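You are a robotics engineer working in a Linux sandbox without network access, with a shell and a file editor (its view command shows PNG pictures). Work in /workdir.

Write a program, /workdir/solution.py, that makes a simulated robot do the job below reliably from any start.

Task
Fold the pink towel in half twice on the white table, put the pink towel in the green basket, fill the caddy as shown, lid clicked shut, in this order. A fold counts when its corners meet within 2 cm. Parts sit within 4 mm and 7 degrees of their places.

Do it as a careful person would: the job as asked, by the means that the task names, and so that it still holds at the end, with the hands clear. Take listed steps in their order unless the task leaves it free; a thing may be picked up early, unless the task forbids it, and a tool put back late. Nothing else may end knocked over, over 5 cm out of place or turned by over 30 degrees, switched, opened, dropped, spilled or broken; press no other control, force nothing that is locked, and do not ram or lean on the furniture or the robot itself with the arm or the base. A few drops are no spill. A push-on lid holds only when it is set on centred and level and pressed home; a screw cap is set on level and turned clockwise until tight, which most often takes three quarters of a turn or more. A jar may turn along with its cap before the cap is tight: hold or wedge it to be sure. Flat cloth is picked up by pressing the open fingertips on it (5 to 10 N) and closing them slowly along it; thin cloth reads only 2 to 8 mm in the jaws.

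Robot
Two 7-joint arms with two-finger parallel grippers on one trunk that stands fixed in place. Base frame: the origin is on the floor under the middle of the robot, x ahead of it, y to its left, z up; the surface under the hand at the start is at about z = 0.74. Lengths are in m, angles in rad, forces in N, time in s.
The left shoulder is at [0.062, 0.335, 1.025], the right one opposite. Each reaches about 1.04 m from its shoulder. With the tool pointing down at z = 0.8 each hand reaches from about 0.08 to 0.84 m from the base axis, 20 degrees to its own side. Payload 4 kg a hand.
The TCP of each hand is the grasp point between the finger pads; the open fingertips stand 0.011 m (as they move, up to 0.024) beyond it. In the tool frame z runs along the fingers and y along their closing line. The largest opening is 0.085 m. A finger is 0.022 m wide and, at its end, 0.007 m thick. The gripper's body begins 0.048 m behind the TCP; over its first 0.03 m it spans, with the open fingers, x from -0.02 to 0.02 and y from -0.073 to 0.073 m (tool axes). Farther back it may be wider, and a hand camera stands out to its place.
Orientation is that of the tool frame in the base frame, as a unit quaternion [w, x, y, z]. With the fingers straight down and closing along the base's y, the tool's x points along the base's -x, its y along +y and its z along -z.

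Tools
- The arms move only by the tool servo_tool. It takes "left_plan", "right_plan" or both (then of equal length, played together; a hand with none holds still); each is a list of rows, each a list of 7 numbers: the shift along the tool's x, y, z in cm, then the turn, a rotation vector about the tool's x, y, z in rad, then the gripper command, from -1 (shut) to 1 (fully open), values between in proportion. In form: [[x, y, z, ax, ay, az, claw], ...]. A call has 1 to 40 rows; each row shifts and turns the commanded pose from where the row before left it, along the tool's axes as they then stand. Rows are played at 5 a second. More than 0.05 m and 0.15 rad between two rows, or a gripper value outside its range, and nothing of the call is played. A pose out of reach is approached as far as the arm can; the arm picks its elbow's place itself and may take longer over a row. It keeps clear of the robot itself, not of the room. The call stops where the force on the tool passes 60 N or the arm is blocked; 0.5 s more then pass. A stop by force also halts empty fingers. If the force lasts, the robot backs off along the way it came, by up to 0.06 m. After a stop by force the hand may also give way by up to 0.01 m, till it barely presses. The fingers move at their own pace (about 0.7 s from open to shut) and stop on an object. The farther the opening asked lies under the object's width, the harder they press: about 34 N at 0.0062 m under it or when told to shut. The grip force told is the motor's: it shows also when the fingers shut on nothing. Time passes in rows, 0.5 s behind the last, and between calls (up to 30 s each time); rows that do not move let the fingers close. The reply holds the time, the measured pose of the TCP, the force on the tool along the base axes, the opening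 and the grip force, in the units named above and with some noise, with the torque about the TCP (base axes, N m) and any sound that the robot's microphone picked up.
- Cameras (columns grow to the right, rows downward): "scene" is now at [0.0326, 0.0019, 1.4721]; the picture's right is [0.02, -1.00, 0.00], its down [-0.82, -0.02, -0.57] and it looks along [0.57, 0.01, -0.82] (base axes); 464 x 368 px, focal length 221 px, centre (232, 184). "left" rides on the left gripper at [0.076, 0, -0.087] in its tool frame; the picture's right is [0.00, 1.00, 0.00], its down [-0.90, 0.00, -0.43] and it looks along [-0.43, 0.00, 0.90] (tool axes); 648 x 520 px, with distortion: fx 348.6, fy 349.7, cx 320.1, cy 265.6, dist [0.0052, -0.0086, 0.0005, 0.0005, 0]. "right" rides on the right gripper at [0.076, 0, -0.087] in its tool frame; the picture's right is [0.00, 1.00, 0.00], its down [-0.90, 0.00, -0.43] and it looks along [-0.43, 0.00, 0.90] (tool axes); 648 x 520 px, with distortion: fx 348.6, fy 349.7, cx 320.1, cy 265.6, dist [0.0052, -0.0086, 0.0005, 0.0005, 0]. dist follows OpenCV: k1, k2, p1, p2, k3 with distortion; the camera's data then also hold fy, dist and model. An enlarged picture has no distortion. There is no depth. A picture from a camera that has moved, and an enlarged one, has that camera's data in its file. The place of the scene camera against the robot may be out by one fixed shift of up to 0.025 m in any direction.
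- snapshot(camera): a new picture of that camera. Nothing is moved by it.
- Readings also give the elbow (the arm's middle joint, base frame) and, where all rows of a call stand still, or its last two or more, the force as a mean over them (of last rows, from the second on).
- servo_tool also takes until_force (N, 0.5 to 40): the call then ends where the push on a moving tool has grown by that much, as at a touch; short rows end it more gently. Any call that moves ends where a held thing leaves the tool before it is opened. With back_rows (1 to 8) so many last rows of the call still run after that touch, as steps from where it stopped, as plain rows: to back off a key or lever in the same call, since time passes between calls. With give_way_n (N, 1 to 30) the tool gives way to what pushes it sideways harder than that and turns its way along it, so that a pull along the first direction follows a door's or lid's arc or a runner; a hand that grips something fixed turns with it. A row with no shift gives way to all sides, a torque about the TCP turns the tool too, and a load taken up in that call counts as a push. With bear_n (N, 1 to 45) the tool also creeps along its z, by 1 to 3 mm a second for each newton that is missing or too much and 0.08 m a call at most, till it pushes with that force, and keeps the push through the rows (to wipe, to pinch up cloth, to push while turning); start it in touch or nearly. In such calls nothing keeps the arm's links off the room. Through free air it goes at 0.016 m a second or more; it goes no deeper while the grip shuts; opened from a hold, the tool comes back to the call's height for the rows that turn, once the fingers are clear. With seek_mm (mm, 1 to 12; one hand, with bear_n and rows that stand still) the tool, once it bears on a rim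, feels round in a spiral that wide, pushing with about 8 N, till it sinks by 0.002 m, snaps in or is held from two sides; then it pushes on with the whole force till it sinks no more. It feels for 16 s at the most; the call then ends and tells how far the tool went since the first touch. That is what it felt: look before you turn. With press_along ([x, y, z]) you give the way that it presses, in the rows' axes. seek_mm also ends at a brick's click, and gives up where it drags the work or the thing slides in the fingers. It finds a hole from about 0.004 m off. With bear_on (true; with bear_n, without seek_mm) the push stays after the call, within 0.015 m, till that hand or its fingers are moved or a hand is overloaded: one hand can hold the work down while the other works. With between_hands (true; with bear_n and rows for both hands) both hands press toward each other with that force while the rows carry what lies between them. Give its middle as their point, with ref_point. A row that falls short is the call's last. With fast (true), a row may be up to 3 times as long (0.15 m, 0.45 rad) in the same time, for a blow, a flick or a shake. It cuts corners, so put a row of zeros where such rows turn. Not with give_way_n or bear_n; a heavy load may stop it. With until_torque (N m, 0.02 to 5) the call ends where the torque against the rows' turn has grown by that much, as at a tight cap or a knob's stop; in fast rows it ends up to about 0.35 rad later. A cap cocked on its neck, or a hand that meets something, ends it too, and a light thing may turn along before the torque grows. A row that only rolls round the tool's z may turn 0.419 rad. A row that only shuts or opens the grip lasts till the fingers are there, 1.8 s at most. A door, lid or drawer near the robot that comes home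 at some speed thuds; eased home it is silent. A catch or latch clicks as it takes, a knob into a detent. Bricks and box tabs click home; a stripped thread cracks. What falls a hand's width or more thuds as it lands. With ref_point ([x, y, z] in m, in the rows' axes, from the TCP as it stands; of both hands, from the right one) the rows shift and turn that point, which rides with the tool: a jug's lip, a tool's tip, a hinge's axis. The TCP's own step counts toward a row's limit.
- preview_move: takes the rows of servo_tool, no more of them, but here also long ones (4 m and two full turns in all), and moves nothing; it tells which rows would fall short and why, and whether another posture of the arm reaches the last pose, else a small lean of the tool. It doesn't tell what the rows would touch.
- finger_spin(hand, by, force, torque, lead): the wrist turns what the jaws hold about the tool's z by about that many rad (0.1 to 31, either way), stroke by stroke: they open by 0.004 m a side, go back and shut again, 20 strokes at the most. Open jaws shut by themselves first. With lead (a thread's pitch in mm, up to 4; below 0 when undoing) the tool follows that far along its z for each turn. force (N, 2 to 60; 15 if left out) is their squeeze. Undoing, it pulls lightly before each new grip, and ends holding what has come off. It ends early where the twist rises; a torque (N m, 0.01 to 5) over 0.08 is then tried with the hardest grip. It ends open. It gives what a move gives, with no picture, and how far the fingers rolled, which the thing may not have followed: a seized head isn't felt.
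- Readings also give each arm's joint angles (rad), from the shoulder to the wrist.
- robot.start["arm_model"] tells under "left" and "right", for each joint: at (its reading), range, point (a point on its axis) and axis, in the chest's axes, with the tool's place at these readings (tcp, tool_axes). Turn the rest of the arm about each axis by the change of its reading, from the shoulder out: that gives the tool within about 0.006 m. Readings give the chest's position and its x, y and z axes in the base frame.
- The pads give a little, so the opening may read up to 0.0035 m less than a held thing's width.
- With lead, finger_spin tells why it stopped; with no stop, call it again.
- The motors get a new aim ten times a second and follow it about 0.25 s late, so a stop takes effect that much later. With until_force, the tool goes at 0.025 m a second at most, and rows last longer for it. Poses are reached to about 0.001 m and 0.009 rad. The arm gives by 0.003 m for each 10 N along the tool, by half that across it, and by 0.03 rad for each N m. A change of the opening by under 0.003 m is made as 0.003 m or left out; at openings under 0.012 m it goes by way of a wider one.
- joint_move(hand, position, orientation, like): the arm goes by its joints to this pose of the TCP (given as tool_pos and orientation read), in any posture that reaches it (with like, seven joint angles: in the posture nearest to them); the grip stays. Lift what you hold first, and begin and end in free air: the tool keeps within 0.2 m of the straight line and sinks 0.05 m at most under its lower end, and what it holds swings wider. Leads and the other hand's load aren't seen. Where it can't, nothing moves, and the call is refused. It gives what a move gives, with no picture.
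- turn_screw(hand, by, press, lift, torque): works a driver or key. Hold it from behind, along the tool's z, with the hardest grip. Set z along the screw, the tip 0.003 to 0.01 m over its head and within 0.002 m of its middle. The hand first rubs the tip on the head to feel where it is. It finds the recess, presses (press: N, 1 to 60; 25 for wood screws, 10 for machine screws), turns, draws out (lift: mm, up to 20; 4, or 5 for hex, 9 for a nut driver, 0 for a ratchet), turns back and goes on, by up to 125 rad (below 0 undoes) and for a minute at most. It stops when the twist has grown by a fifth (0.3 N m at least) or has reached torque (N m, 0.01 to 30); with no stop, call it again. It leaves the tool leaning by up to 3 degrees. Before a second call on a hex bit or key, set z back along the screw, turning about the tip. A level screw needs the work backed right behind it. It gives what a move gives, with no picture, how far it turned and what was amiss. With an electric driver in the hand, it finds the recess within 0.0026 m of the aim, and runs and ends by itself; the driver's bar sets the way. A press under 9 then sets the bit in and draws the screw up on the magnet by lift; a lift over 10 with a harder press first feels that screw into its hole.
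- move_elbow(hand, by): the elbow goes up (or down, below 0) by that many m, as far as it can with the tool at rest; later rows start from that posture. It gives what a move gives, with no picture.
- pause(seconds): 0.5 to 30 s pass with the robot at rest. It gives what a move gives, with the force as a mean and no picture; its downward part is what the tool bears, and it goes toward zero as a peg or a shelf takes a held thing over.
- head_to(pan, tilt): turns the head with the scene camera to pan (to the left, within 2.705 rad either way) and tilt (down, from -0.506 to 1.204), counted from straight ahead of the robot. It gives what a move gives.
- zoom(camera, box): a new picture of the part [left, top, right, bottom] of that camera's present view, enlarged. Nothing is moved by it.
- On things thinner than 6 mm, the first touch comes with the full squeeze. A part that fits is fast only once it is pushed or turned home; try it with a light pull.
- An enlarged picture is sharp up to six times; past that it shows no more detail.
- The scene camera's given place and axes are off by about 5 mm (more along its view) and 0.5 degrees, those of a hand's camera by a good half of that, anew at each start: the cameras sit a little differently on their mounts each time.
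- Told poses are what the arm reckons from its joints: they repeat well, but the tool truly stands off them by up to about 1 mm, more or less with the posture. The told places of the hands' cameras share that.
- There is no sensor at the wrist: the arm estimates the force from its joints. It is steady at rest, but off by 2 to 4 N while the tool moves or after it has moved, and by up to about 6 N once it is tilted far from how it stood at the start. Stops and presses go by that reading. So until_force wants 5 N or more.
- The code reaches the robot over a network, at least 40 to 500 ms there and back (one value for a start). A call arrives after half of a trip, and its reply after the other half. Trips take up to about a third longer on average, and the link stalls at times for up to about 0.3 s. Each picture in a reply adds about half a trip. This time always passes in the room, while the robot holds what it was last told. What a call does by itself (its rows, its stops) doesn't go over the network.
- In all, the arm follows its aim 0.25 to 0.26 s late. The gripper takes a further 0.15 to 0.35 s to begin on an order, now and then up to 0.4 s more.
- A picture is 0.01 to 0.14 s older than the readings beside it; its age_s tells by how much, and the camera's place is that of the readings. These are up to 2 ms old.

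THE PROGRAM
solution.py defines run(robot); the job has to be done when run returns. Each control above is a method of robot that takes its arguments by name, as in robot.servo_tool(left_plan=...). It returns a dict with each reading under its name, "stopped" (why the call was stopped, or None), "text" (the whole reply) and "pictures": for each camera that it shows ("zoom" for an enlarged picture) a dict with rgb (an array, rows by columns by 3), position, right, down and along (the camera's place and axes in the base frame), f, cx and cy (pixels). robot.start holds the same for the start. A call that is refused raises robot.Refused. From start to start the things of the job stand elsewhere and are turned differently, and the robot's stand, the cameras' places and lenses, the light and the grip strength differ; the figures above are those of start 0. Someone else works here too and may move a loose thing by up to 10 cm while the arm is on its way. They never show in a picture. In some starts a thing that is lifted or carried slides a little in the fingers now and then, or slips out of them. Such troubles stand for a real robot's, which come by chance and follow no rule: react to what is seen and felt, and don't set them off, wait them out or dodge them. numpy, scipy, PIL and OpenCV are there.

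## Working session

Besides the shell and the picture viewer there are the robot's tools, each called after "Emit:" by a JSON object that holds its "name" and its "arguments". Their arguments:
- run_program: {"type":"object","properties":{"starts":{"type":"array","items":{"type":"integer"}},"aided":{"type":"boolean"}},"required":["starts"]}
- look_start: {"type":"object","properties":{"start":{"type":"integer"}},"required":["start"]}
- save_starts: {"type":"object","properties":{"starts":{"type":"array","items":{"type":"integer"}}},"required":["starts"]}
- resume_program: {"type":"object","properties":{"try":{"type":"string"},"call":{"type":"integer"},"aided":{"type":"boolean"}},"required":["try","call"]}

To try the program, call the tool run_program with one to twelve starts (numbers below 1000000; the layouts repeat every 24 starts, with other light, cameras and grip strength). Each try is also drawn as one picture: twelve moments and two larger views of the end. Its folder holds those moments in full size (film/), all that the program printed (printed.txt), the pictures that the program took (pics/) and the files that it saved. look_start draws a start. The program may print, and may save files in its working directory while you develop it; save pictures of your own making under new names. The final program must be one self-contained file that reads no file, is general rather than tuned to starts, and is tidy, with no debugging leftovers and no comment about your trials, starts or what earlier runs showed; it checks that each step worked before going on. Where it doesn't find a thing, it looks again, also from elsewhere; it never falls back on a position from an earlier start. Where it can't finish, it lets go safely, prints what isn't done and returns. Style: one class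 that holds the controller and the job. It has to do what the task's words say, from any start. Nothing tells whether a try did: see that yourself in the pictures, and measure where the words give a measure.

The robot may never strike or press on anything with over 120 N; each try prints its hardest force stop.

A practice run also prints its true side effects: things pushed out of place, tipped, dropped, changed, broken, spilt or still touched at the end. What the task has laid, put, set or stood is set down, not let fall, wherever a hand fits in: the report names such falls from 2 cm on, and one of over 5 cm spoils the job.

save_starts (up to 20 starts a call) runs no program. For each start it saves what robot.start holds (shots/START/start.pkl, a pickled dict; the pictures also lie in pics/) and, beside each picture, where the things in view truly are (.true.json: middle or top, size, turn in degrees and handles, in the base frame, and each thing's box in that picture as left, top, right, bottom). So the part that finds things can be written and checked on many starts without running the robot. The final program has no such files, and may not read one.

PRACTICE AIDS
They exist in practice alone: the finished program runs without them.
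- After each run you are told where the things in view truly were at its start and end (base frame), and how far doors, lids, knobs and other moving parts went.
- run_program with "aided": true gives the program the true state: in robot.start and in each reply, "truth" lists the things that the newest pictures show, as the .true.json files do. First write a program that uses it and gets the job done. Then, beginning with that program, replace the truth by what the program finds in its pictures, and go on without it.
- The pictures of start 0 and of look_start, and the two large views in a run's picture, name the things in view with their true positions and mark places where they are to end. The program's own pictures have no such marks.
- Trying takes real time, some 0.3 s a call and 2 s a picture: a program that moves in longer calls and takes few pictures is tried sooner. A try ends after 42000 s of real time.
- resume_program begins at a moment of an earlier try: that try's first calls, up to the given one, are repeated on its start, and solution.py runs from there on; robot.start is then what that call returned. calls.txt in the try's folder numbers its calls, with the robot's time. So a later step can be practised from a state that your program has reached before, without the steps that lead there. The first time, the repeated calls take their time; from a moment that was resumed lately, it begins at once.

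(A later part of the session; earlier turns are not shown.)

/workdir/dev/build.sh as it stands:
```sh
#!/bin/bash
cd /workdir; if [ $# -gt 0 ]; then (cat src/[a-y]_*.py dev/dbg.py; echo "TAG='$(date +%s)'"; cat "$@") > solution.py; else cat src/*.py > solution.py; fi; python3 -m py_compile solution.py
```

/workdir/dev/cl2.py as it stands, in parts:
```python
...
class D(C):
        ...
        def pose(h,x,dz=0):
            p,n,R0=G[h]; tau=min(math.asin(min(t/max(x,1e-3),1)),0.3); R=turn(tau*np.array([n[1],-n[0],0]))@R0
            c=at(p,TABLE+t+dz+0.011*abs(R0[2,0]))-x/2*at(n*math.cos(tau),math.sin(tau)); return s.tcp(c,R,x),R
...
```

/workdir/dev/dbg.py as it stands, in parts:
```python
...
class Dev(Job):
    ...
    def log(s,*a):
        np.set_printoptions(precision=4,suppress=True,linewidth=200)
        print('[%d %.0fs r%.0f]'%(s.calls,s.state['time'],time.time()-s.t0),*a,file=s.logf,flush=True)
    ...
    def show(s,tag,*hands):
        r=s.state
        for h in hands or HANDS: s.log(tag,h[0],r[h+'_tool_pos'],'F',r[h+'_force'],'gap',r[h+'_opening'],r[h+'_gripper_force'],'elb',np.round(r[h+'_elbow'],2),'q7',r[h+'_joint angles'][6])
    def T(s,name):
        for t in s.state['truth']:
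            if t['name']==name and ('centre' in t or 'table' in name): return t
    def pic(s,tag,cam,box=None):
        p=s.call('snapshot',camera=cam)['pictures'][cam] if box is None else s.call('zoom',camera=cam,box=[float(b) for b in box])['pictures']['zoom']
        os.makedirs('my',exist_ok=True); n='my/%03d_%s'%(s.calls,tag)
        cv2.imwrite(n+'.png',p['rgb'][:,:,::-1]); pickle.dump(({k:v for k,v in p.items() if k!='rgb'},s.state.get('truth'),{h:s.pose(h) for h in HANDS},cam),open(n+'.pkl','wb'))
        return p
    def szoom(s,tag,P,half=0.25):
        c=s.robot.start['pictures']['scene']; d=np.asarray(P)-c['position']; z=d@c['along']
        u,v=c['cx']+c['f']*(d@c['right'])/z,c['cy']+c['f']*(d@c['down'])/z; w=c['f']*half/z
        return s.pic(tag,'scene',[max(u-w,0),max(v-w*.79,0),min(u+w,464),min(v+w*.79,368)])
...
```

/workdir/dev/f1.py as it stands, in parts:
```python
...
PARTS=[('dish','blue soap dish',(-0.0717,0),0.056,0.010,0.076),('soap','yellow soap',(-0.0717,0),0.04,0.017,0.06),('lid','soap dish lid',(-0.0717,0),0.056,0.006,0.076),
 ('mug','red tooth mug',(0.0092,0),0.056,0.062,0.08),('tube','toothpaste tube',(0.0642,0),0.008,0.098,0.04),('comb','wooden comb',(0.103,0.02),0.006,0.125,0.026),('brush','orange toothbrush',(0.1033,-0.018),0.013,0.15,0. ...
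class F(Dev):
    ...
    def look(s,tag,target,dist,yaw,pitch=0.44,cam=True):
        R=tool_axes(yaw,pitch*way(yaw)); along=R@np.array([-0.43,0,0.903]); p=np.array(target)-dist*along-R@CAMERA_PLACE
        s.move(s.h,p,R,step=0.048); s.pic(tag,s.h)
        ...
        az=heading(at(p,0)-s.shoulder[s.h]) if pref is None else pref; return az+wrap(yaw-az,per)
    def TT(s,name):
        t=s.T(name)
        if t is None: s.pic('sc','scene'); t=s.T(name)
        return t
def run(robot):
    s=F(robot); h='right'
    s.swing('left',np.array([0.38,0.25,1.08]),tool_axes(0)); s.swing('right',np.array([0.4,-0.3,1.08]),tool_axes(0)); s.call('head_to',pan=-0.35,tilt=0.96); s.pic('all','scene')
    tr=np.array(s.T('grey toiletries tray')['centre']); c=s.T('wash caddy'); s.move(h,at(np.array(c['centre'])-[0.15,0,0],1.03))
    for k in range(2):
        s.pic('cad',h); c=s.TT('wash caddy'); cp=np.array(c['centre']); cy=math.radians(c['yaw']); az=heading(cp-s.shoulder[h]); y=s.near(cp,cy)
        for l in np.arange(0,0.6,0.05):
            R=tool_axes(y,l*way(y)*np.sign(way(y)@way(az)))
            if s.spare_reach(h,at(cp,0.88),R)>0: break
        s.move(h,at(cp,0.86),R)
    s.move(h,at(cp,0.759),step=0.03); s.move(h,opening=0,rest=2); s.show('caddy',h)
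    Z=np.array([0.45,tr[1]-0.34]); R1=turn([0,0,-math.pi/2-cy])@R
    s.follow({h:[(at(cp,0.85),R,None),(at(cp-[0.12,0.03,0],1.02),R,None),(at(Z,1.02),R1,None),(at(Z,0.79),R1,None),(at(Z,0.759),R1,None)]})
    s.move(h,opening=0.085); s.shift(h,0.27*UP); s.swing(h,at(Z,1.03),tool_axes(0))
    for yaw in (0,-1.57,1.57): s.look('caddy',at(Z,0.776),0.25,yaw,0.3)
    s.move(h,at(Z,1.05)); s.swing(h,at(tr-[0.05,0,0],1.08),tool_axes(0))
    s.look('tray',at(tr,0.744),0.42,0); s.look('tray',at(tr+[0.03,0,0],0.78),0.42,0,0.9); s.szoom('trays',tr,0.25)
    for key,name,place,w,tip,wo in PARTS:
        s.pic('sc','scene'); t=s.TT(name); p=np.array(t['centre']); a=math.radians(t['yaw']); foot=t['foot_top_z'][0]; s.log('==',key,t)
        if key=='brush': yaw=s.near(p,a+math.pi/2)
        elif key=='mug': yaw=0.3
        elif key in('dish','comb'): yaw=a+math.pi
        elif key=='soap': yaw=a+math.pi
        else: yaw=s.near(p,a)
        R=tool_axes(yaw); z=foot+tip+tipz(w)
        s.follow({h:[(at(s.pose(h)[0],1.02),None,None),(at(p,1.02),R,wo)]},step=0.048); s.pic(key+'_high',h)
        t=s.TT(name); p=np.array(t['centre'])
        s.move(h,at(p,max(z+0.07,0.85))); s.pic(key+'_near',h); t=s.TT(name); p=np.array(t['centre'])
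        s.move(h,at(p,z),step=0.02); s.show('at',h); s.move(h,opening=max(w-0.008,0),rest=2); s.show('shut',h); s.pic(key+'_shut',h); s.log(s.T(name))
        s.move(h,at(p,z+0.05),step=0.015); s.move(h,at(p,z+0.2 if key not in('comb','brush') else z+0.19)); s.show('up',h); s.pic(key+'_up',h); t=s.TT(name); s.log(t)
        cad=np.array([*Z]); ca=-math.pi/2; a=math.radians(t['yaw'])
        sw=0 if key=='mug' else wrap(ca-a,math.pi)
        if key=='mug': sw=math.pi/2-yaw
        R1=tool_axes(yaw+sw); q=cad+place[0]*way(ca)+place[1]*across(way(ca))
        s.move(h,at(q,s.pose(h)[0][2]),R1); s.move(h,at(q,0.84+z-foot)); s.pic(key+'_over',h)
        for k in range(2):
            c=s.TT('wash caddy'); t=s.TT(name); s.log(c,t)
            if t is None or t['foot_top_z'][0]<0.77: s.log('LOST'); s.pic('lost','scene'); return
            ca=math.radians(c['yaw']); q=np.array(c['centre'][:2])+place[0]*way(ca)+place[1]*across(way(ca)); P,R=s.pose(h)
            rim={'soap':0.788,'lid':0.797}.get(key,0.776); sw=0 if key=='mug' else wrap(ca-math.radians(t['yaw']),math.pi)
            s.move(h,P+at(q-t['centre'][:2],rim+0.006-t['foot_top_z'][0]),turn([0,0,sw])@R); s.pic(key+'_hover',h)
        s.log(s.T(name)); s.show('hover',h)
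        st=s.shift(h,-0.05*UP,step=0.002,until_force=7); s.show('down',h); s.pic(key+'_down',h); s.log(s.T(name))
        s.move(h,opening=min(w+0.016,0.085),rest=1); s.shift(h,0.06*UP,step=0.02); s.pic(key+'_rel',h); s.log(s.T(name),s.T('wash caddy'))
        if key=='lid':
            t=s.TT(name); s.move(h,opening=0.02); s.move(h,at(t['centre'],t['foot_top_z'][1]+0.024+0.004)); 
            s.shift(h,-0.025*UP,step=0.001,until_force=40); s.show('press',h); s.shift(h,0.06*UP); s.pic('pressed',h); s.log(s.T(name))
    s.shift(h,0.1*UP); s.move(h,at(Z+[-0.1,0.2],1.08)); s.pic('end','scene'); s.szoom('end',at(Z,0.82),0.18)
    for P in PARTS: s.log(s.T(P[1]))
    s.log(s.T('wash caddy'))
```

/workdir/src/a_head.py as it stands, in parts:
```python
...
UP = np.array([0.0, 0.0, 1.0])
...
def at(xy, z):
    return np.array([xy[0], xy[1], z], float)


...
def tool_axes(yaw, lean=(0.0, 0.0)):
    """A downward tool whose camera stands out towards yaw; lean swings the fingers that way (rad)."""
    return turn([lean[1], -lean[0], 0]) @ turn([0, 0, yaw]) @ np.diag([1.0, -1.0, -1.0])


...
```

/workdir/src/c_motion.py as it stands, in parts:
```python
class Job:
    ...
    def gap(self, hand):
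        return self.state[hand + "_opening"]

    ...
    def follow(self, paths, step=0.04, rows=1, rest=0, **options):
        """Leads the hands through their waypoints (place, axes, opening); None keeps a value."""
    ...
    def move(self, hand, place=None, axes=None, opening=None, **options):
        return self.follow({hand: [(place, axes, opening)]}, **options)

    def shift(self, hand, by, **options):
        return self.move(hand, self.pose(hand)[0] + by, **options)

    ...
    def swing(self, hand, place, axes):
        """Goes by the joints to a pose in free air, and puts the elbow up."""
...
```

View /workdir/tmp/m.png

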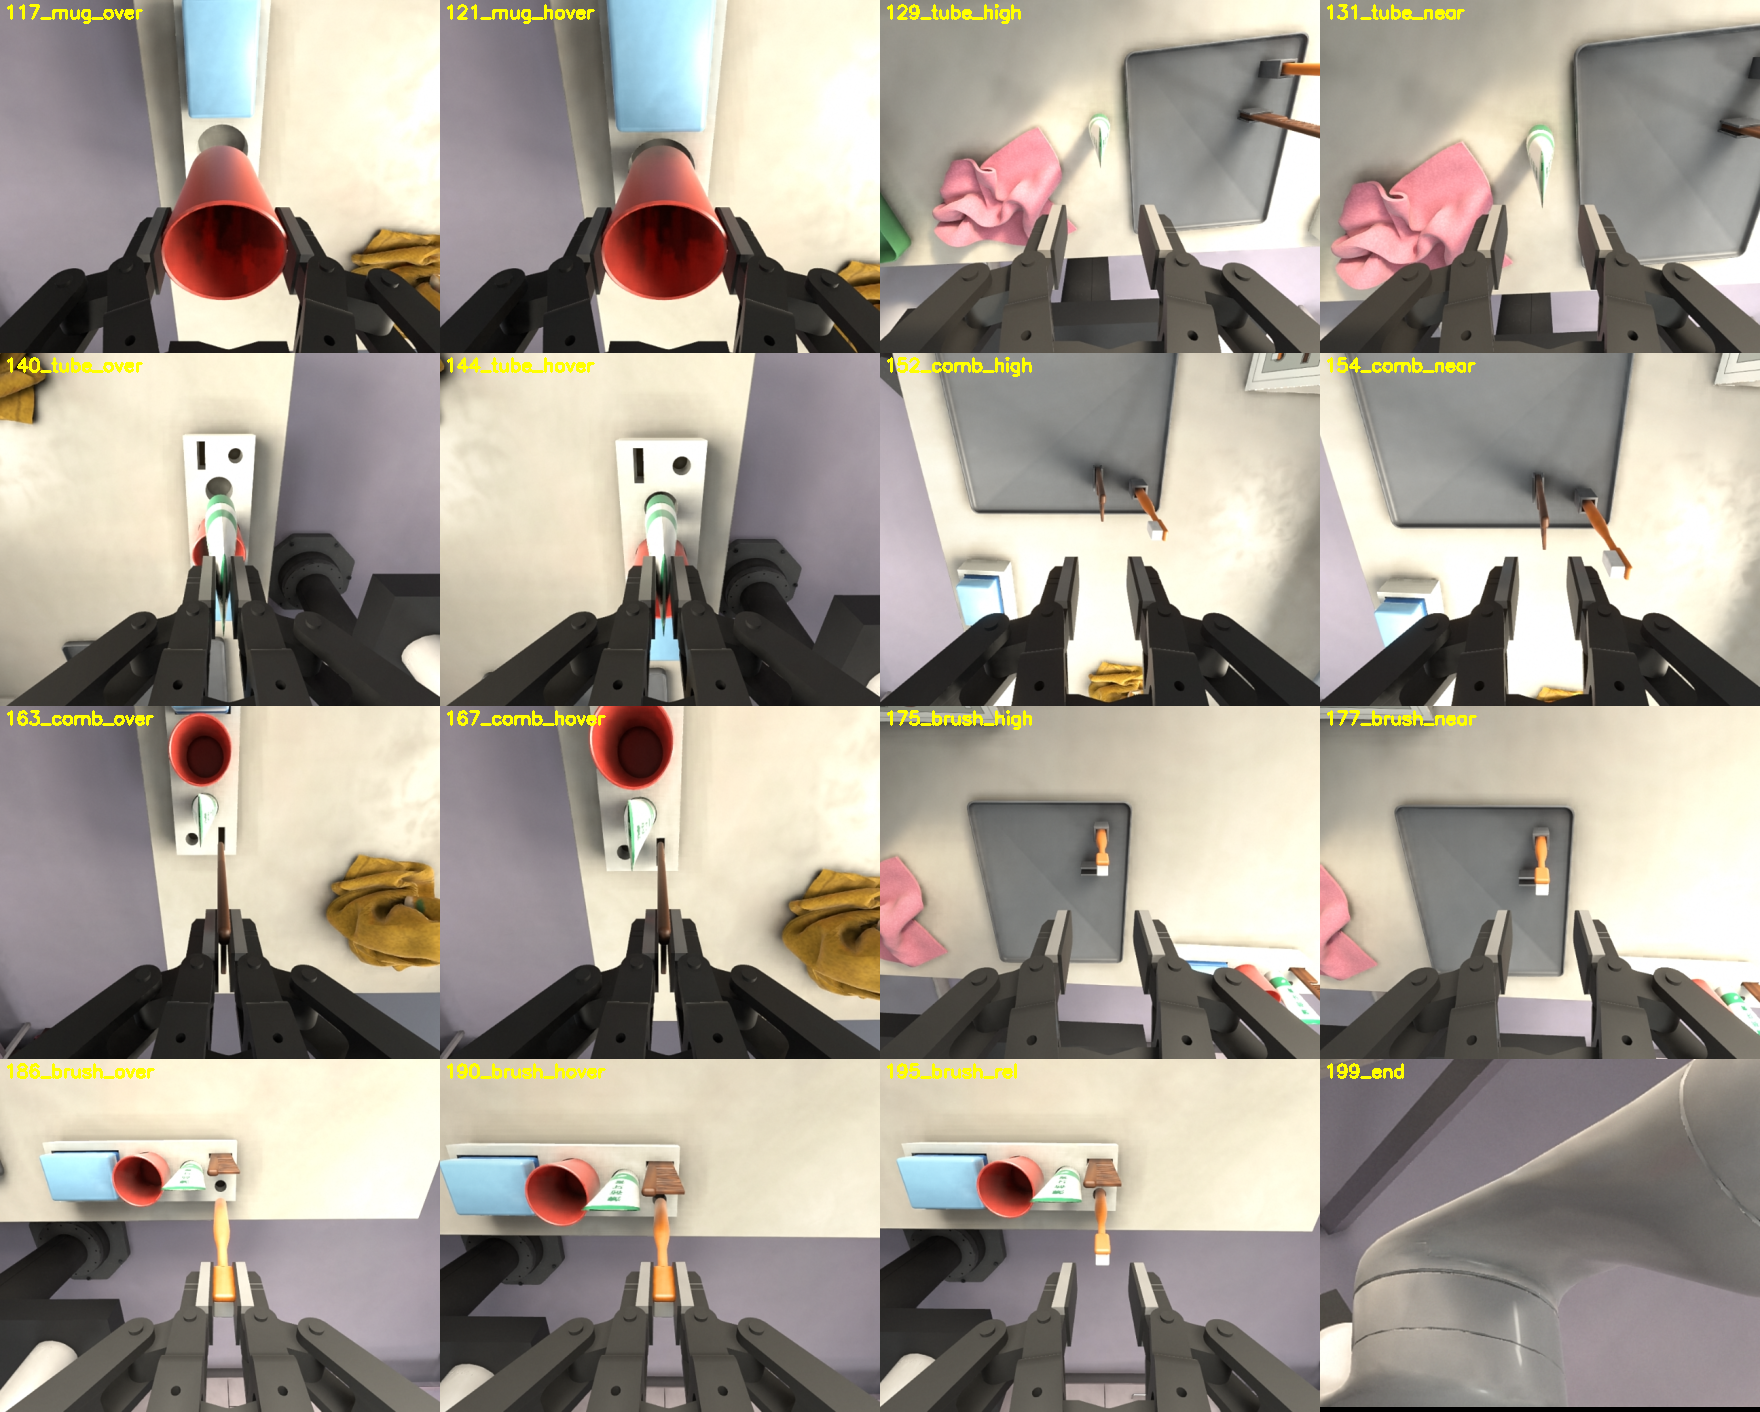

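```bash
cd /workdir; python3 - <<'E'
import re
s=open('dev/f1.py').read()
s=s.replace("""s.look('tray',at(tr,0.744),0.42,0); s.look('tray',at(tr+[0.03,0,0],0.78),0.42,0,0.9); s.szoom('trays',tr,0.25)""",
"""s.look('tray',at(tr,0.744),0.42,0,0.2); s.look('tray',at(tr+[0.03,0,0],0.78),0.36,1.2,0.3); s.szoom('trays',tr,0.25)""")
a=s.index("    for k in range(2):\n        s.pic('cad'"); b=s.index("    s.move(h,opening=0.085); s.shift(h,0.27*UP)")
body=s[a:b].replace("s.follow({h:[(at(cp,0.85)","st=s.follow({h:[(at(cp,0.85)")
s=s[:a]+"    for tries in range(4):\n"+''.join('    '+l+'\n' for l in body.splitlines())+"        if not st: break\n        s.log('SLIP caddy'); s.show('slip',h); s.move(h,s.pose(h)[0]+0.08*UP,opening=0.085)\n"+s[b:]
s=s.replace("    for key,name,place,w,tip,wo in PARTS:\n","    todo=list(PARTS); fails=0\n    while todo and fails<5:\n        key,name,place,w,tip,wo=todo[0]\n")
s=s.replace("foot=t['foot_top_z'][0]; s.log('==',key,t)","foot=t['foot_top_z'][0]; s.log('==',key,t)\n        if t['tilt']>20: s.log('TIPPED'); todo.pop(0); continue\n        s.move(h,at(s.pose(h)[0],1.02)); s.swing(h,at(p,1.02),tool_axes(0))")
s=s.replace("s.move(h,at(p,z+0.05),step=0.015); s.move(h,at(p,z+0.2 if key not in('comb','brush') else z+0.19));","s.rel(name,'shut'); s.move(h,at(p,z+0.05),step=0.015); s.move(h,at(p,min(z+0.19,1.05)));")
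s=s.replace("t=s.TT(name); s.log(t)\n","t=s.TT(name); s.rel(name,'up')\n        if t is None or t['foot_top_z'][0]<0.8: s.log('SLIP',t); fails+=1; s.move(h,opening=0.085); continue\n")
s=s.replace("s.pic(key+'_over',h)\n","s.pic(key+'_over',h); s.rel(name,'over'); t=s.TT(name)\n        if t is None or t['foot_top_z'][0]<0.8: s.log('SLIP',t); fails+=1; s.move(h,opening=0.085); continue\n")
s=s.replace("s.log(s.T(name)); s.show('hover',h)","s.rel(name,'hover'); todo.pop(0)")
s=s.replace("; s.log(c,t)","").replace("; s.log(s.T(name))\n        s.rel","\n        s.rel")
s=s.replace("    def TT(s,name):","    def rel(s,name,tag):\n        t=s.T(name); P,R=s.pose(s.h)\n        if t: s.log('REL',name[-5:],tag,R.T@(t['centre']-P),'tilt',t['tilt'],'gap',s.gap(s.h))\n    def TT(s,name):")
s=s.replace("at(Z+[-0.1,0.2],1.08)","at(Z+[0.0,0.3],1.05)")
open('dev/f1.py','w').write(s)
E
dev/build.sh dev/f1.py; sed -n 18,70p dev/f1.py | cut -c1-200
```

```text
def run(robot):
    s=F(robot); h='right'
    s.swing('left',np.array([0.38,0.25,1.08]),tool_axes(0)); s.swing('right',np.array([0.4,-0.3,1.08]),tool_axes(0)); s.call('head_to',pan=-0.35,tilt=0.96); s.pic('all','scene')
    tr=np.array(s.T('grey toiletries tray')['centre']); c=s.T('wash caddy'); s.move(h,at(np.array(c['centre'])-[0.15,0,0],1.03))
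    for tries in range(4):
        for k in range(2):
            s.pic('cad',h); c=s.TT('wash caddy'); cp=np.array(c['centre']); cy=math.radians(c['yaw']); az=heading(cp-s.shoulder[h]); y=s.near(cp,cy)
            for l in np.arange(0,0.6,0.05):
                R=tool_axes(y,l*way(y)*np.sign(way(y)@way(az)))
                if s.spare_reach(h,at(cp,0.88),R)>0: break
            s.move(h,at(cp,0.86),R)
        s.move(h,at(cp,0.759),step=0.03); s.move(h,opening=0,rest=2); s.show('caddy',h)
        Z=np.array([0.45,tr[1]-0.34]); R1=turn([0,0,-math.pi/2-cy])@R
        st=s.follow({h:[(at(cp,0.85),R,None),(at(cp-[0.12,0.03,0],1.02),R,None),(at(Z,1.02),R1,None),(at(Z,0.79),R1,None),(at(Z,0.759),R1,None)]})
        if not st: break
        s.log('SLIP caddy'); s.show('slip',h); s.move(h,s.pose(h)[0]+0.08*UP,opening=0.085)
    s.move(h,opening=0.085); s.shift(h,0.27*UP); s.swing(h,at(Z,1.03),tool_axes(0))
    for yaw in (0,-1.57,1.57): s.look('caddy',at(Z,0.776),0.25,yaw,0.3)
    s.move(h,at(Z,1.05)); s.swing(h,at(tr-[0.05,0,0],1.08),tool_axes(0))
    s.look('tray',at(tr,0.744),0.42,0,0.2); s.look('tray',at(tr+[0.03,0,0],0.78),0.36,1.2,0.3); s.szoom('trays',tr,0.25)
    todo=list(PARTS); fails=0
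    while todo and fails<5:
        key,name,place,w,tip,wo=todo[0]
        s.pic('sc','scene'); t=s.TT(name); p=np.array(t['centre']); a=math.radians(t['yaw']); foot=t['foot_top_z'][0]; s.log('==',key,t)
        if t['tilt']>20: s.log('TIPPED'); todo.pop(0); continue
        s.move(h,at(s.pose(h)[0],1.02)); s.swing(h,at(p,1.02),tool_axes(0))
        if key=='brush': yaw=s.near(p,a+math.pi/2)
        elif key=='mug': yaw=0.3
        elif key in('dish','comb'): yaw=a+math.pi
        elif key=='soap': yaw=a+math.pi
        else: yaw=s.near(p,a)
        R=tool_axes(yaw); z=foot+tip+tipz(w)
        s.follow({h:[(at(s.pose(h)[0],1.02),None,None),(at(p,1.02),R,wo)]},step=0.048); s.pic(key+'_high',h)
        t=s.TT(name); p=np.array(t['centre'])
        s.move(h,at(p,max(z+0.07,0.85))); s.pic(key+'_near',h); t=s.TT(name); p=np.array(t['centre'])
        s.move(h,at(p,z),step=0.02); s.show('at',h); s.move(h,opening=max(w-0.008,0),rest=2); s.show('shut',h); s.pic(key+'_shut',h)
        s.rel(name,'shut'); s.move(h,at(p,z+0.05),step=0.015); s.move(h,at(p,min(z+0.19,1.05))); s.show('up',h); s.pic(key+'_up',h); t=s.TT(name); s.rel(name,'up')
        if t is None or t['foot_top_z'][0]<0.8: s.log('SLIP',t); fails+=1; s.move(h,opening=0.085); continue
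        cad=np.array([*Z]); ca=-math.pi/2; a=math.radians(t['yaw'])
        sw=0 if key=='mug' else wrap(ca-a,math.pi)
        if key=='mug': sw=math.pi/2-yaw
        R1=tool_axes(yaw+sw); q=cad+place[0]*way(ca)+place[1]*across(way(ca))
        s.move(h,at(q,s.pose(h)[0][2]),R1); s.move(h,at(q,0.84+z-foot)); s.pic(key+'_over',h); s.rel(name,'over'); t=s.TT(name)
        if t is None or t['foot_top_z'][0]<0.8: s.log('SLIP',t); fails+=1; s.move(h,opening=0.085); continue
        for k in range(2):
            c=s.TT('wash caddy'); t=s.TT(name)
            if t is None or t['foot_top_z'][0]<0.77: s.log('LOST'); s.pic('lost','scene'); return
            ca=math.radians(c['yaw']); q=np.array(c['centre'][:2])+place[0]*way(ca)+place[1]*across(way(ca)); P,R=s.pose(h)
            rim={'soap':0.788,'lid':0.797}.get(key,0.776); sw=0 if key=='mug' else wrap(ca-math.radians(t['yaw']),math.pi)
            s.move(h,P+at(q-t['centre'][:2],rim+0.006-t['foot_top_z'][0]),turn([0,0,sw])@R); s.pic(key+'_hover',h)
        s.rel(name,'hover'); todo.pop(0)
        st=s.shift(h,-0.05*UP,step=0.002,until_force=7); s.show('down',h); s.pic(key+'_down',h); s.log(s.T(name))
        s.move(h,opening=min(w+0.016,0.085),rest=1); s.shift(h,0.06*UP,step=0.02); s.pic(key+'_rel',h); s.log(s.T(name),s.T('wash caddy'))
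```

Emit:
{"name": "run_program", "arguments": {"starts": [5,19,24,26,34,36,45,43], "aided": true}}

```text
start 5: the program ran to its end; ended at 404 s after 226 calls; force stops 0; side effects: none; picture: runs/016_start5/film.png
truly, at the start (base frame, m): pink towel middle [0.417, -0.001, 0.76], its own corners [[0.45, 0.016, 0.743], [0.338, 0.068, 0.746], [0.362, -0.144, 0.743], [0.491, -0.063, 0.797]], 41% lying open; white table top [0.63, -0.26, 0.74], turned -90.0 degrees; green basket top [0.392, 0.378, 0.744], turned -89.0 degrees; wash caddy middle [0.557, 0.036, 0.758], turned -97.0 degrees; blue soap dish middle [0.344, -0.21, 0.754], turned -101.0 degrees; yellow soap middle [0.322, -0.321, 0.757], turned -101.0 degrees; red tooth mug middle [0.526, -0.246, 0.788], turned -101.0 degrees; toothpaste tube middle [0.421, -0.308, 0.806], turned -86.0 degrees; wooden comb middle [0.468, -0.351, 0.819], turned -101.0 degrees; orange toothbrush middle [0.518, -0.377, 0.833], turned -101.0 degrees; soap dish lid middle [0.433, -0.227, 0.755], turned -101.0 degrees; grey toiletries tray middle [0.427, -0.282, 0.762], turned -101.0 degrees; wash caddy leaflet middle [0.733, 0.007, 0.873], turned -92.0 degrees; green basket middle [0.392, 0.378, 0.76], turned -89.0 degrees
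truly, at the end (base frame, m): pink towel middle [0.419, -0.001, 0.758], its own corners [[0.45, 0.016, 0.743], [0.338, 0.068, 0.746], [0.362, -0.144, 0.743], [0.559, -0.066, 0.745]], 45% lying open; white table top [0.63, -0.26, 0.74], turned -90.0 degrees; green basket top [0.392, 0.378, 0.744], turned -89.0 degrees; wash caddy middle [0.45, -0.623, 0.758], turned -90.0 degrees; blue soap dish middle [0.451, -0.551, 0.78], turned -90.0 degrees; red tooth mug middle [0.449, -0.632, 0.79], turned -35.0 degrees; toothpaste tube middle [0.45, -0.687, 0.808], turned -90.0 degrees; wooden comb middle [0.469, -0.726, 0.821], turned -90.0 degrees; orange toothbrush middle [0.431, -0.726, 0.835], turned -90.0 degrees; soap dish lid middle [0.451, -0.551, 0.795], turned -90.0 degrees; grey toiletries tray middle [0.428, -0.282, 0.762], turned -101.0 degrees; green basket middle [0.392, 0.378, 0.76], turned -89.0 degrees

start 19: the program ran to its end; ended at 349 s after 212 calls; force stops 0; side effects: toothbrush on the floor; picture: runs/016_start19/film.png
truly, at the start (base frame, m): pink towel middle [0.47, 0.057, 0.757], its own corners [[0.499, 0.067, 0.743], [0.405, 0.148, 0.744], [0.394, -0.081, 0.743], [0.578, -0.05, 0.752]], 44% lying open; white table top [0.73, -0.26, 0.74], turned -90.0 degrees; green basket top [0.451, 0.39, 0.744], turned -89.0 degrees; wash caddy middle [0.629, 0.034, 0.758], turned -96.0 degrees; blue soap dish middle [0.436, -0.233, 0.754], turned -103.0 degrees; yellow soap middle [0.412, -0.343, 0.757], turned -103.0 degrees; red tooth mug middle [0.645, -0.253, 0.788], turned -41.0 degrees; toothpaste tube middle [0.491, -0.387, 0.806], turned -52.0 degrees; wooden comb middle [0.556, -0.377, 0.819], turned -103.0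 degrees; orange toothbrush middle [0.606, -0.403, 0.833], turned -103.0 degrees; soap dish lid middle [0.533, -0.273, 0.755], turned 32.0 degrees; grey toiletries tray middle [0.517, -0.307, 0.762], turned -103.0 degrees; green basket middle [0.451, 0.39, 0.76], turned -89.0 degrees
truly, at the end (base frame, m): pink towel middle [0.47, 0.057, 0.757], its own corners [[0.499, 0.067, 0.743], [0.405, 0.148, 0.744], [0.394, -0.081, 0.743], [0.581, -0.051, 0.746]], 44% lying open; white table top [0.73, -0.26, 0.74], turned -90.0 degrees; green basket top [0.451, 0.39, 0.744], turned -89.0 degrees; wash caddy middle [0.452, -0.646, 0.758], turned -90.0 degrees; blue soap dish middle [0.453, -0.574, 0.78], turned -90.0 degrees; red tooth mug middle [0.452, -0.655, 0.79], turned 42.0 degrees; toothpaste tube middle [0.452, -0.711, 0.808], turned -90.0 degrees; wooden comb middle [0.465, -0.749, 0.821], turned -90.0 degrees; soap dish lid middle [0.453, -0.574, 0.795], turned 90.0 degrees; grey toiletries tray middle [0.519, -0.307, 0.762], turned -102.0 degrees; green basket middle [0.451, 0.39, 0.76], turned -89.0 degrees

start 24: the program ran to its end; ended at 322 s after 212 calls; force stops 0; side effects: none; picture: runs/016_start24/film.png
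truly, at the start (base frame, m): pink towel middle [0.487, -0.048, 0.757], its own corners [[0.515, -0.036, 0.743], [0.418, 0.044, 0.744], [0.443, -0.177, 0.743], [0.621, -0.115, 0.744]], 42% lying open; white table top [0.73, -0.31, 0.74], turned -90.0 degrees; green basket top [0.473, 0.22, 0.744], turned -94.0 degrees; wash caddy middle [0.661, -0.01, 0.758], turned -83.0 degrees; blue soap dish middle [0.439, -0.246, 0.754], turned -102.0 degrees; yellow soap middle [0.416, -0.356, 0.757], turned -102.0 degrees; red tooth mug middle [0.657, -0.263, 0.788], turned 134.0 degrees; toothpaste tube middle [0.496, -0.453, 0.802], turned -17.0 degrees; wooden comb middle [0.559, -0.389, 0.819], turned -102.0 degrees; orange toothbrush middle [0.61, -0.415, 0.833], turned -102.0 degrees; soap dish lid middle [0.532, -0.256, 0.755], turned -96.0 degrees; green basket middle [0.473, 0.22, 0.76], turned -94.0 degrees; grey toiletries tray middle [0.521, -0.319, 0.762], turned -102.0 degrees
truly, at the end (base frame, m): pink towel middle [0.487, -0.048, 0.757], its own corners [[0.515, -0.036, 0.743], [0.418, 0.044, 0.744], [0.443, -0.177, 0.743], [0.621, -0.115, 0.744]], 42% lying open; white table top [0.73, -0.31, 0.74], turned -90.0 degrees; green basket top [0.473, 0.22, 0.744], turned -94.0 degrees; wash caddy middle [0.452, -0.659, 0.758], turned -89.0 degrees; blue soap dish middle [0.452, -0.588, 0.78], turned -89.0 degrees; red tooth mug middle [0.452, -0.668, 0.79], turned -153.0 degrees; toothpaste tube middle [0.453, -0.722, 0.808], turned -89.0 degrees; wooden comb middle [0.474, -0.762, 0.821], turned -89.0 degrees; orange toothbrush middle [0.422, -0.758, 0.834], turned -87.0 degrees; soap dish lid middle [0.452, -0.588, 0.795], turned -90.0 degrees; grey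 toiletries tray middle [0.521, -0.319, 0.762], turned -102.0 degrees; green basket middle [0.473, 0.22, 0.76], turned -94.0 degrees

start 26: the program ran to its end; ended at 348 s after 213 calls; force stops 0; side effects: none; picture: runs/016_start26/film.png
truly, at the start (base frame, m): pink towel middle [0.428, 0.129, 0.759], its own corners [[0.46, 0.133, 0.743], [0.369, 0.223, 0.746], [0.366, -0.006, 0.743], [0.529, 0.11, 0.754]], 36% lying open; white table top [0.68, -0.21, 0.74], turned -90.0 degrees; green basket top [0.424, 0.423, 0.744], turned -99.0 degrees; wash caddy middle [0.575, 0.121, 0.758], turned 108.0 degrees; blue soap dish middle [0.354, -0.225, 0.754], turned -86.0 degrees; yellow soap middle [0.361, -0.338, 0.757], turned -86.0 degrees; red tooth mug middle [0.557, -0.219, 0.788], turned -50.0 degrees; toothpaste tube middle [0.573, -0.073, 0.802], turned 82.0 degrees; wooden comb middle [0.51, -0.33, 0.819], turned -86.0 degrees; orange toothbrush middle [0.565, -0.341, 0.833], turned -86.0 degrees; soap dish lid middle [0.45, -0.24, 0.755], turned -166.0 degrees; green basket middle [0.424, 0.423, 0.76], turned -99.0 degrees; grey toiletries tray middle [0.453, -0.274, 0.762], turned -86.0 degrees; wash caddy leaflet middle [0.867, 0.035, 0.873], turned -94.0 degrees
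truly, at the end (base frame, m): pink towel middle [0.428, 0.129, 0.759], its own corners [[0.46, 0.133, 0.743], [0.369, 0.223, 0.746], [0.366, -0.006, 0.743], [0.527, 0.111, 0.752]], 36% lying open; white table top [0.68, -0.21, 0.74], turned -90.0 degrees; green basket top [0.424, 0.423, 0.744], turned -99.0 degrees; wash caddy middle [0.447, -0.613, 0.758], turned -90.0 degrees; blue soap dish middle [0.448, -0.542, 0.78], turned -90.0 degrees; red tooth mug middle [0.447, -0.622, 0.79], turned 22.0 degrees; toothpaste tube middle [0.447, -0.676, 0.808], turned 90.0 degrees; wooden comb middle [0.466, -0.717, 0.821], turned -90.0 degrees; orange toothbrush middle [0.417, -0.719, 0.834], turned -90.0 degrees; soap dish lid middle [0.448, -0.542, 0.795], turned -90.0 degrees; grey toiletries tray middle [0.453, -0.274, 0.762], turned -86.0 degrees; green basket middle [0.424, 0.423, 0.76], turned -99.0 degrees

start 34: the program ran to its end; ended at 355 s after 213 calls; force stops 0; side effects: none; picture: runs/016_start34/film.png
truly, at the start (base frame, m): pink towel middle [0.49, 0.111, 0.757], its own corners [[0.523, 0.123, 0.743], [0.433, 0.209, 0.745], [0.421, -0.016, 0.743], [0.603, 0.004, 0.745]], 42% lying open; white table top [0.73, -0.21, 0.74], turned -90.0 degrees; green basket top [0.456, 0.418, 0.744], turned -91.0 degrees; wash caddy middle [0.614, 0.116, 0.758], turned 109.0 degrees; blue soap dish middle [0.403, -0.202, 0.754], turned -85.0 degrees; yellow soap middle [0.414, -0.314, 0.757], turned -85.0 degrees; red tooth mug middle [0.616, -0.161, 0.788], turned 39.0 degrees; toothpaste tube middle [0.601, -0.075, 0.802], turned 174.0 degrees; wooden comb middle [0.557, -0.303, 0.819], turned -85.0 degrees; orange toothbrush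 middle [0.617, -0.312, 0.833], turned -85.0 degrees; soap dish lid middle [0.496, -0.223, 0.755], turned -169.0 degrees; green basket middle [0.456, 0.418, 0.76], turned -91.0 degrees; grey toiletries tray middle [0.503, -0.247, 0.762], turned -85.0 degrees
truly, at the end (base frame, m): pink towel middle [0.491, 0.111, 0.757], its own corners [[0.523, 0.123, 0.743], [0.433, 0.209, 0.745], [0.421, -0.016, 0.743], [0.603, 0.004, 0.745]], 42% lying open; white table top [0.73, -0.21, 0.74], turned -90.0 degrees; green basket top [0.456, 0.418, 0.744], turned -91.0 degrees; wash caddy middle [0.454, -0.588, 0.758], turned -90.0 degrees; blue soap dish middle [0.454, -0.517, 0.78], turned -90.0 degrees; red tooth mug middle [0.454, -0.598, 0.79], turned 111.0 degrees; toothpaste tube middle [0.454, -0.651, 0.808], turned 90.0 degrees; wooden comb middle [0.473, -0.69, 0.821], turned -90.0 degrees; orange toothbrush middle [0.423, -0.689, 0.834], turned -90.0 degrees; soap dish lid middle [0.454, -0.517, 0.795], turned -90.0 degrees; grey toiletries tray middle [0.502, -0.248, 0.762], turned -85.0 degrees; green basket middle [0.456, 0.418, 0.76], turned -91.0 degrees

start 36: the program ran to its end; ended at 327 s after 212 calls; force stops 0; side effects: none; picture: runs/016_start36/film.png
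truly, at the start (base frame, m): pink towel middle [0.442, 0.003, 0.757], its own corners [[0.473, 0.017, 0.743], [0.373, 0.091, 0.745], [0.355, -0.139, 0.743], [0.563, -0.077, 0.767]], 46% lying open; white table top [0.68, -0.31, 0.74], turned -90.0 degrees; green basket top [0.409, 0.326, 0.744], turned -93.0 degrees; wash caddy middle [0.586, 0.012, 0.758], turned -77.0 degrees; blue soap dish middle [0.369, -0.267, 0.754], turned -91.0 degrees; yellow soap middle [0.366, -0.38, 0.757], turned -91.0 degrees; red tooth mug middle [0.492, -0.17, 0.784], turned 160.0 degrees; toothpaste tube middle [0.446, -0.397, 0.806], turned -92.0 degrees; wooden comb middle [0.514, -0.386, 0.819], turned -91.0 degrees; orange toothbrush middle [0.568, -0.402, 0.833], turned -91.0 degrees; soap dish lid middle [0.539, -0.298, 0.755], turned -55.0 degrees; grey toiletries tray middle [0.462, -0.325, 0.762], turned -91.0 degrees; green basket middle [0.409, 0.326, 0.76], turned -93.0 degrees; wash caddy leaflet middle [0.797, -0.068, 0.873], turned -88.0 degrees
truly, at the end (base frame, m): pink towel middle [0.443, 0.003, 0.756], its own corners [[0.473, 0.017, 0.743], [0.373, 0.091, 0.745], [0.355, -0.139, 0.743], [0.575, -0.077, 0.747]], 47% lying open; white table top [0.68, -0.31, 0.74], turned -90.0 degrees; green basket top [0.409, 0.326, 0.744], turned -93.0 degrees; wash caddy middle [0.45, -0.664, 0.758], turned -90.0 degrees; blue soap dish middle [0.452, -0.593, 0.78], turned -90.0 degrees; red tooth mug middle [0.45, -0.673, 0.79], turned -127.0 degrees; toothpaste tube middle [0.451, -0.729, 0.808], turned -90.0 degrees; wooden comb middle [0.47, -0.768, 0.821], turned -90.0 degrees; orange toothbrush middle [0.431, -0.767, 0.835], turned -90.0 degrees; soap dish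 lid middle [0.452, -0.593, 0.795], turned -90.0 degrees; grey toiletries tray middle [0.463, -0.325, 0.762], turned -91.0 degrees; green basket middle [0.409, 0.326, 0.76], turned -93.0 degrees

start 45: the program ran to its end; ended at 376 s after 227 calls; force stops 0; side effects: toothbrush on the floor; picture: runs/016_start45/film.png
truly, at the start (base frame, m): pink towel middle [0.563, -0.029, 0.757], its own corners [[0.592, -0.018, 0.743], [0.5, 0.065, 0.744], [0.497, -0.156, 0.743], [0.674, -0.138, 0.745]], 43% lying open; white table top [0.78, -0.31, 0.74], turned -90.0 degrees; green basket top [0.527, 0.315, 0.744], turned -82.0 degrees; wash caddy middle [0.687, 0.014, 0.758], turned 101.0 degrees; blue soap dish middle [0.465, -0.299, 0.754], turned -89.0 degrees; yellow soap middle [0.466, -0.412, 0.757], turned -89.0 degrees; red tooth mug middle [0.679, -0.319, 0.788], turned 158.0 degrees; toothpaste tube middle [0.52, -0.183, 0.802], turned 123.0 degrees; wooden comb middle [0.614, -0.412, 0.819], turned -89.0 degrees; orange toothbrush middle [0.668, -0.427, 0.833], turned -89.0 degrees; soap dish lid middle [0.578, -0.326, 0.755], turned 76.0 degrees; green basket middle [0.527, 0.315, 0.76], turned -82.0 degrees; grey toiletries tray middle [0.56, -0.353, 0.762], turned -89.0 degrees
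truly, at the end (base frame, m): pink towel middle [0.562, -0.029, 0.757], its own corners [[0.592, -0.018, 0.743], [0.5, 0.065, 0.744], [0.497, -0.156, 0.743], [0.674, -0.139, 0.745]], 43% lying open; white table top [0.78, -0.31, 0.74], turned -90.0 degrees; green basket top [0.527, 0.315, 0.744], turned -82.0 degrees; wash caddy middle [0.45, -0.691, 0.758], turned -90.0 degrees; blue soap dish middle [0.45, -0.62, 0.78], turned -90.0 degrees; red tooth mug middle [0.45, -0.701, 0.79], turned -130.0 degrees; toothpaste tube middle [0.45, -0.756, 0.808], turned 90.0 degrees; wooden comb middle [0.471, -0.794, 0.821], turned -90.0 degrees; soap dish lid middle [0.45, -0.62, 0.795], turned 90.0 degrees; grey toiletries tray middle [0.562, -0.353, 0.762], turned -89.0 degrees; green basket middle [0.527, 0.315, 0.76], turned -82.0 degrees

start 43: the program ran to its end; ended at 354 s after 212 calls; force stops 0; side effects: none; picture: runs/016_start43/film.png
truly, at the start (base frame, m): pink towel middle [0.47, 0.057, 0.757], its own corners [[0.499, 0.067, 0.743], [0.405, 0.149, 0.744], [0.394, -0.081, 0.743], [0.578, -0.05, 0.752]], 44% lying open; white table top [0.73, -0.26, 0.74], turned -90.0 degrees; green basket top [0.451, 0.39, 0.744], turned -88.0 degrees; wash caddy middle [0.629, 0.035, 0.758], turned -96.0 degrees; blue soap dish middle [0.437, -0.232, 0.754], turned -103.0 degrees; yellow soap middle [0.412, -0.343, 0.757], turned -103.0 degrees; red tooth mug middle [0.645, -0.253, 0.788], turned -41.0 degrees; toothpaste tube middle [0.491, -0.387, 0.806], turned -52.0 degrees; wooden comb middle [0.557, -0.377, 0.819], turned -103.0 degrees; orange toothbrush middle [0.606, -0.403, 0.833], turned -103.0 degrees; soap dish lid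 middle [0.533, -0.273, 0.755], turned 32.0 degrees; grey toiletries tray middle [0.517, -0.307, 0.762], turned -103.0 degrees; green basket middle [0.451, 0.39, 0.76], turned -88.0 degrees; wash caddy leaflet middle [0.843, -0.02, 0.873], turned -83.0 degrees
truly, at the end (base frame, m): pink towel middle [0.47, 0.057, 0.757], its own corners [[0.499, 0.067, 0.743], [0.405, 0.149, 0.744], [0.394, -0.081, 0.743], [0.58, -0.051, 0.746]], 44% lying open; white table top [0.73, -0.26, 0.74], turned -90.0 degrees; green basket top [0.451, 0.39, 0.744], turned -88.0 degrees; wash caddy middle [0.452, -0.649, 0.758], turned -90.0 degrees; blue soap dish middle [0.453, -0.578, 0.78], turned -90.0 degrees; red tooth mug middle [0.452, -0.658, 0.79], turned 36.0 degrees; toothpaste tube middle [0.451, -0.713, 0.808], turned -90.0 degrees; wooden comb middle [0.472, -0.752, 0.821], turned -90.0 degrees; orange toothbrush middle [0.433, -0.752, 0.835], turned -90.0 degrees; soap dish lid middle [0.453, -0.578, 0.795], turned 90.0 degrees; grey toiletries tray middle [0.519, -0.307, 0.762], turned -102.0 degrees; green basket middle [0.451, 0.39, 0.76], turned -88.0 degrees
```

```bash
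cd /workdir; for n in 5 19 45 24; do echo "--- $n"; grep -E "SLIP|LOST|TIPPED|left the tool|REL|heard|out of reach" runs/016_start$n/log.txt | sed -e "s/'name': //; s/'size': [^]]*\], //g; s/, 'box': [^]]*\]//g; s/'//g; s/ r[0-9]*\]/]/; s/right hand out of reach, approached as far as the arm can//" | cut -c1-150 | awk '/REL/{ if ($5=="shut"||$5=="hover") print; next} {print}'; done; for n in 26 34 36 43; do grep -E "SLIP|LOST|TIPPED|left the tool|heard" runs/016_start$n/log.txt | cut -c1-100; done; for n in 24 26 34; do grep -A3 "REL brush hover" runs/016_start$n/log.txt | cut -c1-200;  done
```

```text
--- 5
[38 96s] REL  dish shut [0.0003 0.0002 0.0202] tilt 0 gap 0.056
[48 108s] REL  dish hover [ 0.0006 -0.0002  0.0251] tilt 1 gap 0.05
[63 136s] REL  soap shut [0.0001 0.0005 0.0266] tilt 0 gap 0.0401
[65 140s]   > servo_tool [stopped in row 4 (right hand): the held thing left the tool; the commanded pose is now the measured one]
[66 140s] SLIP {yellow soap, centre: [0.319, -0.321, 0.757], yaw: -102.0, tilt: 0, foot_top_z: [0.744, 0.771]}
[77 160s] REL  soap shut [0.0005 0.0003 0.026 ] tilt 0 gap 0.0401
[87 172s] REL  soap hover [0.0005 0.     0.0287] tilt 0 gap 0.0401
[120 234s]   > servo_tool [heard: snap]
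[121 235s]   > servo_tool [stopped in row 2 (right hand): the held thing left the tool; the commanded pose is now the measured one]
[157 297s] REL  tube shut [-0.0006 -0.0003  0.0597] tilt 0 gap 0.0084
[167 311s] REL  tube hover [-0.0006 -0.0006  0.0598] tilt 1 gap 0.0084
[182 336s] REL  comb shut [-0.0001 -0.      0.0745] tilt 0 gap 0.0061
[192 348s] REL  comb hover [-0.0009  0.0002  0.0782] tilt 1 gap 0.0061
[207 376s] REL brush shut [-0.0008 -0.0002  0.0847] tilt 0 gap 0.0108
[217 387s] REL brush hover [-0.0006 -0.0004  0.0844] tilt 0 gap 0.0108
--- 19
[38 88s] REL  dish shut [ 0.0004 -0.0005  0.0201] tilt 0 gap 0.056
[48 99s] REL  dish hover [0.0013 0.0001 0.0201] tilt 1 gap 0.056
[63 124s] REL  soap shut [-0.0002 -0.0003  0.026 ] tilt 0 gap 0.04
[73 136s] REL  soap hover [ 0.0003 -0.0003  0.0265] tilt 1 gap 0.04
[106 194s]   > servo_tool [heard: snap, "stopped in row 26 (right hand): the force on the tool changed by as much as was asked; the commanded pose now
[143 254s] REL  tube shut [-0.0002  0.0003  0.0594] tilt 1 gap 0.0088
[153 267s] REL  tube hover [0.0007 0.0006 0.059 ] tilt 1 gap 0.0088
[168 290s] REL  comb shut [-0.0007 -0.0004  0.0742] tilt 0 gap 0.006
[178 302s] REL  comb hover [-0.0003 -0.0003  0.0742] tilt 0 gap 0.006
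[193 327s] REL brush shut [0.0007 0.0001 0.084 ] tilt 1 gap 0.0108
[203 337s] REL brush hover [-0.0001  0.      0.0838] tilt 0 gap 0.0108
[207 343s]   > servo_tool [heard: thud, thud]
--- 45
[39 94s] REL  dish shut [-0.0224  0.0016  0.0272] tilt 0 gap 0.0491
[42 98s] SLIP {blue soap dish, centre: [0.468, -0.322, 0.754], yaw: -89.0, tilt: 0, foot_top_z: [0.744, 0.763]}
[53 116s] REL  dish shut [0.0003 0.0005 0.0205] tilt 0 gap 0.0559
[63 128s] REL  dish hover [0.0006 0.0011 0.0204] tilt 0 gap 0.0559
[78 154s] REL  soap shut [0.0005 0.0003 0.0258] tilt 0 gap 0.0399
[88 165s] REL  soap hover [0.0006 0.0004 0.0254] tilt 0 gap 0.0399
[121 222s]   > servo_tool [heard: snap]
[122 223s]   > servo_tool [stopped in row 2 (right hand): the held thing left the tool; the commanded pose is now the measured one]
[158 281s] REL  tube shut [ 0.0001 -0.0003  0.0599] tilt 0 gap 0.0083
[168 292s] REL  tube hover [ 0.0005 -0.0008  0.0594] tilt 1 gap 0.0083
[183 316s] REL  comb shut [0.0007 0.0003 0.0741] tilt 0 gap 0.006
[193 327s] REL  comb hover [-0.0002  0.0015  0.0743] tilt 0 gap 0.006
[208 352s] REL brush shut [ 0.0001 -0.0005  0.085 ] tilt 1 gap 0.0109
[218 364s] REL brush hover [0.0001 0.0003 0.0853] tilt 1 gap 0.0109
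[221 369s]   > servo_tool [heard: thud]
[222 370s]   > servo_tool [heard: thud, thud]
--- 24
[38 84s] REL  dish shut [0.0003 0.0005 0.0195] tilt 0 gap 0.0561
[48 93s] REL  dish hover [ 0.0009 -0.0001  0.0203] tilt 0 gap 0.0561
[63 117s] REL  soap shut [0.     0.0007 0.0261] tilt 0 gap 0.04
[73 126s] REL  soap hover [-0.0005  0.0005  0.0258] tilt 0 gap 0.04
[106 179s]   > servo_tool [heard: snap, "stopped in row 26 (right hand): the force on the tool changed by as much as was asked; the commanded pose now
[143 232s] REL  tube shut [0.0005 0.     0.0602] tilt 0 gap 0.0087
[153 244s] REL  tube hover [0.001  0.0004 0.06  ] tilt 0 gap 0.0087
[168 266s] REL  comb shut [-0.0001  0.0004  0.0745] tilt 0 gap 0.0059
[178 276s] REL  comb hover [-0.0007 -0.      0.0741] tilt 0 gap 0.0059
[193 299s] REL brush shut [-0.0004  0.0006  0.084 ] tilt 0 gap 0.0109
[203 311s] REL brush hover [-0.0006  0.0003  0.0848] tilt 0 gap 0.0109
[107 187s r603]   > servo_tool ['heard: snap', "stopped in row 26 (right hand): the force on the too
[107 195s r634]   > servo_tool ['heard: snap', "stopped in row 26 (right hand): the force on the too
[106 181s r589]   > servo_tool ['heard: snap', "stopped in row 26 (right hand): the force on the too
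[45 100s r252]   > servo_tool ['stopped in row 2 (right hand): the held thing left the tool; the com
[106 194s r595]   > servo_tool ['heard: snap', "stopped in row 26 (right hand): the force on the too
[203 311s r1064] REL brush hover [-0.0006  0.0003  0.0848] tilt 0 gap 0.0109
[204 313s r1070]   > servo_tool ["stopped in row 6 (right hand): the force on the tool changed by as much as was asked; the commanded pose now lies on the row's line, as far along as the tool got"]
[204 313s r1070] down r [0.4361, -0.7629, 0.949] F [0.4, 1.6, 0.8] gap 0.0109 16.2 elb [ 0.24 -0.53  1.35] q7 0.902
[205 313s r1072] {'name': 'orange toothbrush', 'centre': [0.436, -0.763, 0.865], 'size': [0.013, 0.018, 0.178], 'yaw': -89.0, 'tilt': 0, 'foot_top_z': [0.776, 0.954]}
[204 333s r1077] REL brush hover [-0.0002 -0.0003  0.0843] tilt 0 gap 0.0108
[205 338s r1093]   > servo_tool ["stopped in row 23 (right hand): the force on the tool changed by as much as was asked; the commanded pose now lies on the row's line, as far along as the tool got"]
[205 338s r1093] down r [0.4298, -0.7173, 0.9198] F [-0.1, -0.1, 0.9] gap 0.0108 29.1 elb [ 0.24 -0.5   1.36] q7 0.873
[206 338s r1094] {'name': 'orange toothbrush', 'centre': [0.429, -0.717, 0.835], 'size': [0.013, 0.018, 0.178], 'yaw': -90.0, 'tilt': 0, 'foot_top_z': [0.746, 0.924]}
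[204 341s r1103] REL brush hover [0.0009 0.0002 0.0842] tilt 0 gap 0.0113
[205 346s r1118]   > servo_tool ["stopped in row 23 (right hand): the force on the tool changed by as much as was asked; the commanded pose now lies on the row's line, as far along as the tool got"]
[205 346s r1118] down r [0.4357, -0.6909, 0.9198] F [1.9, 0.2, 4.1] gap 0.0113 9.4 elb [ 0.24 -0.49  1.37] q7 0.799
[206 346s r1119] {'name': 'orange toothbrush', 'centre': [0.435, -0.691, 0.835], 'size': [0.013, 0.018, 0.178], 'yaw': -90.0, 'tilt': 1, 'foot_top_z': [0.746, 0.924]}
```

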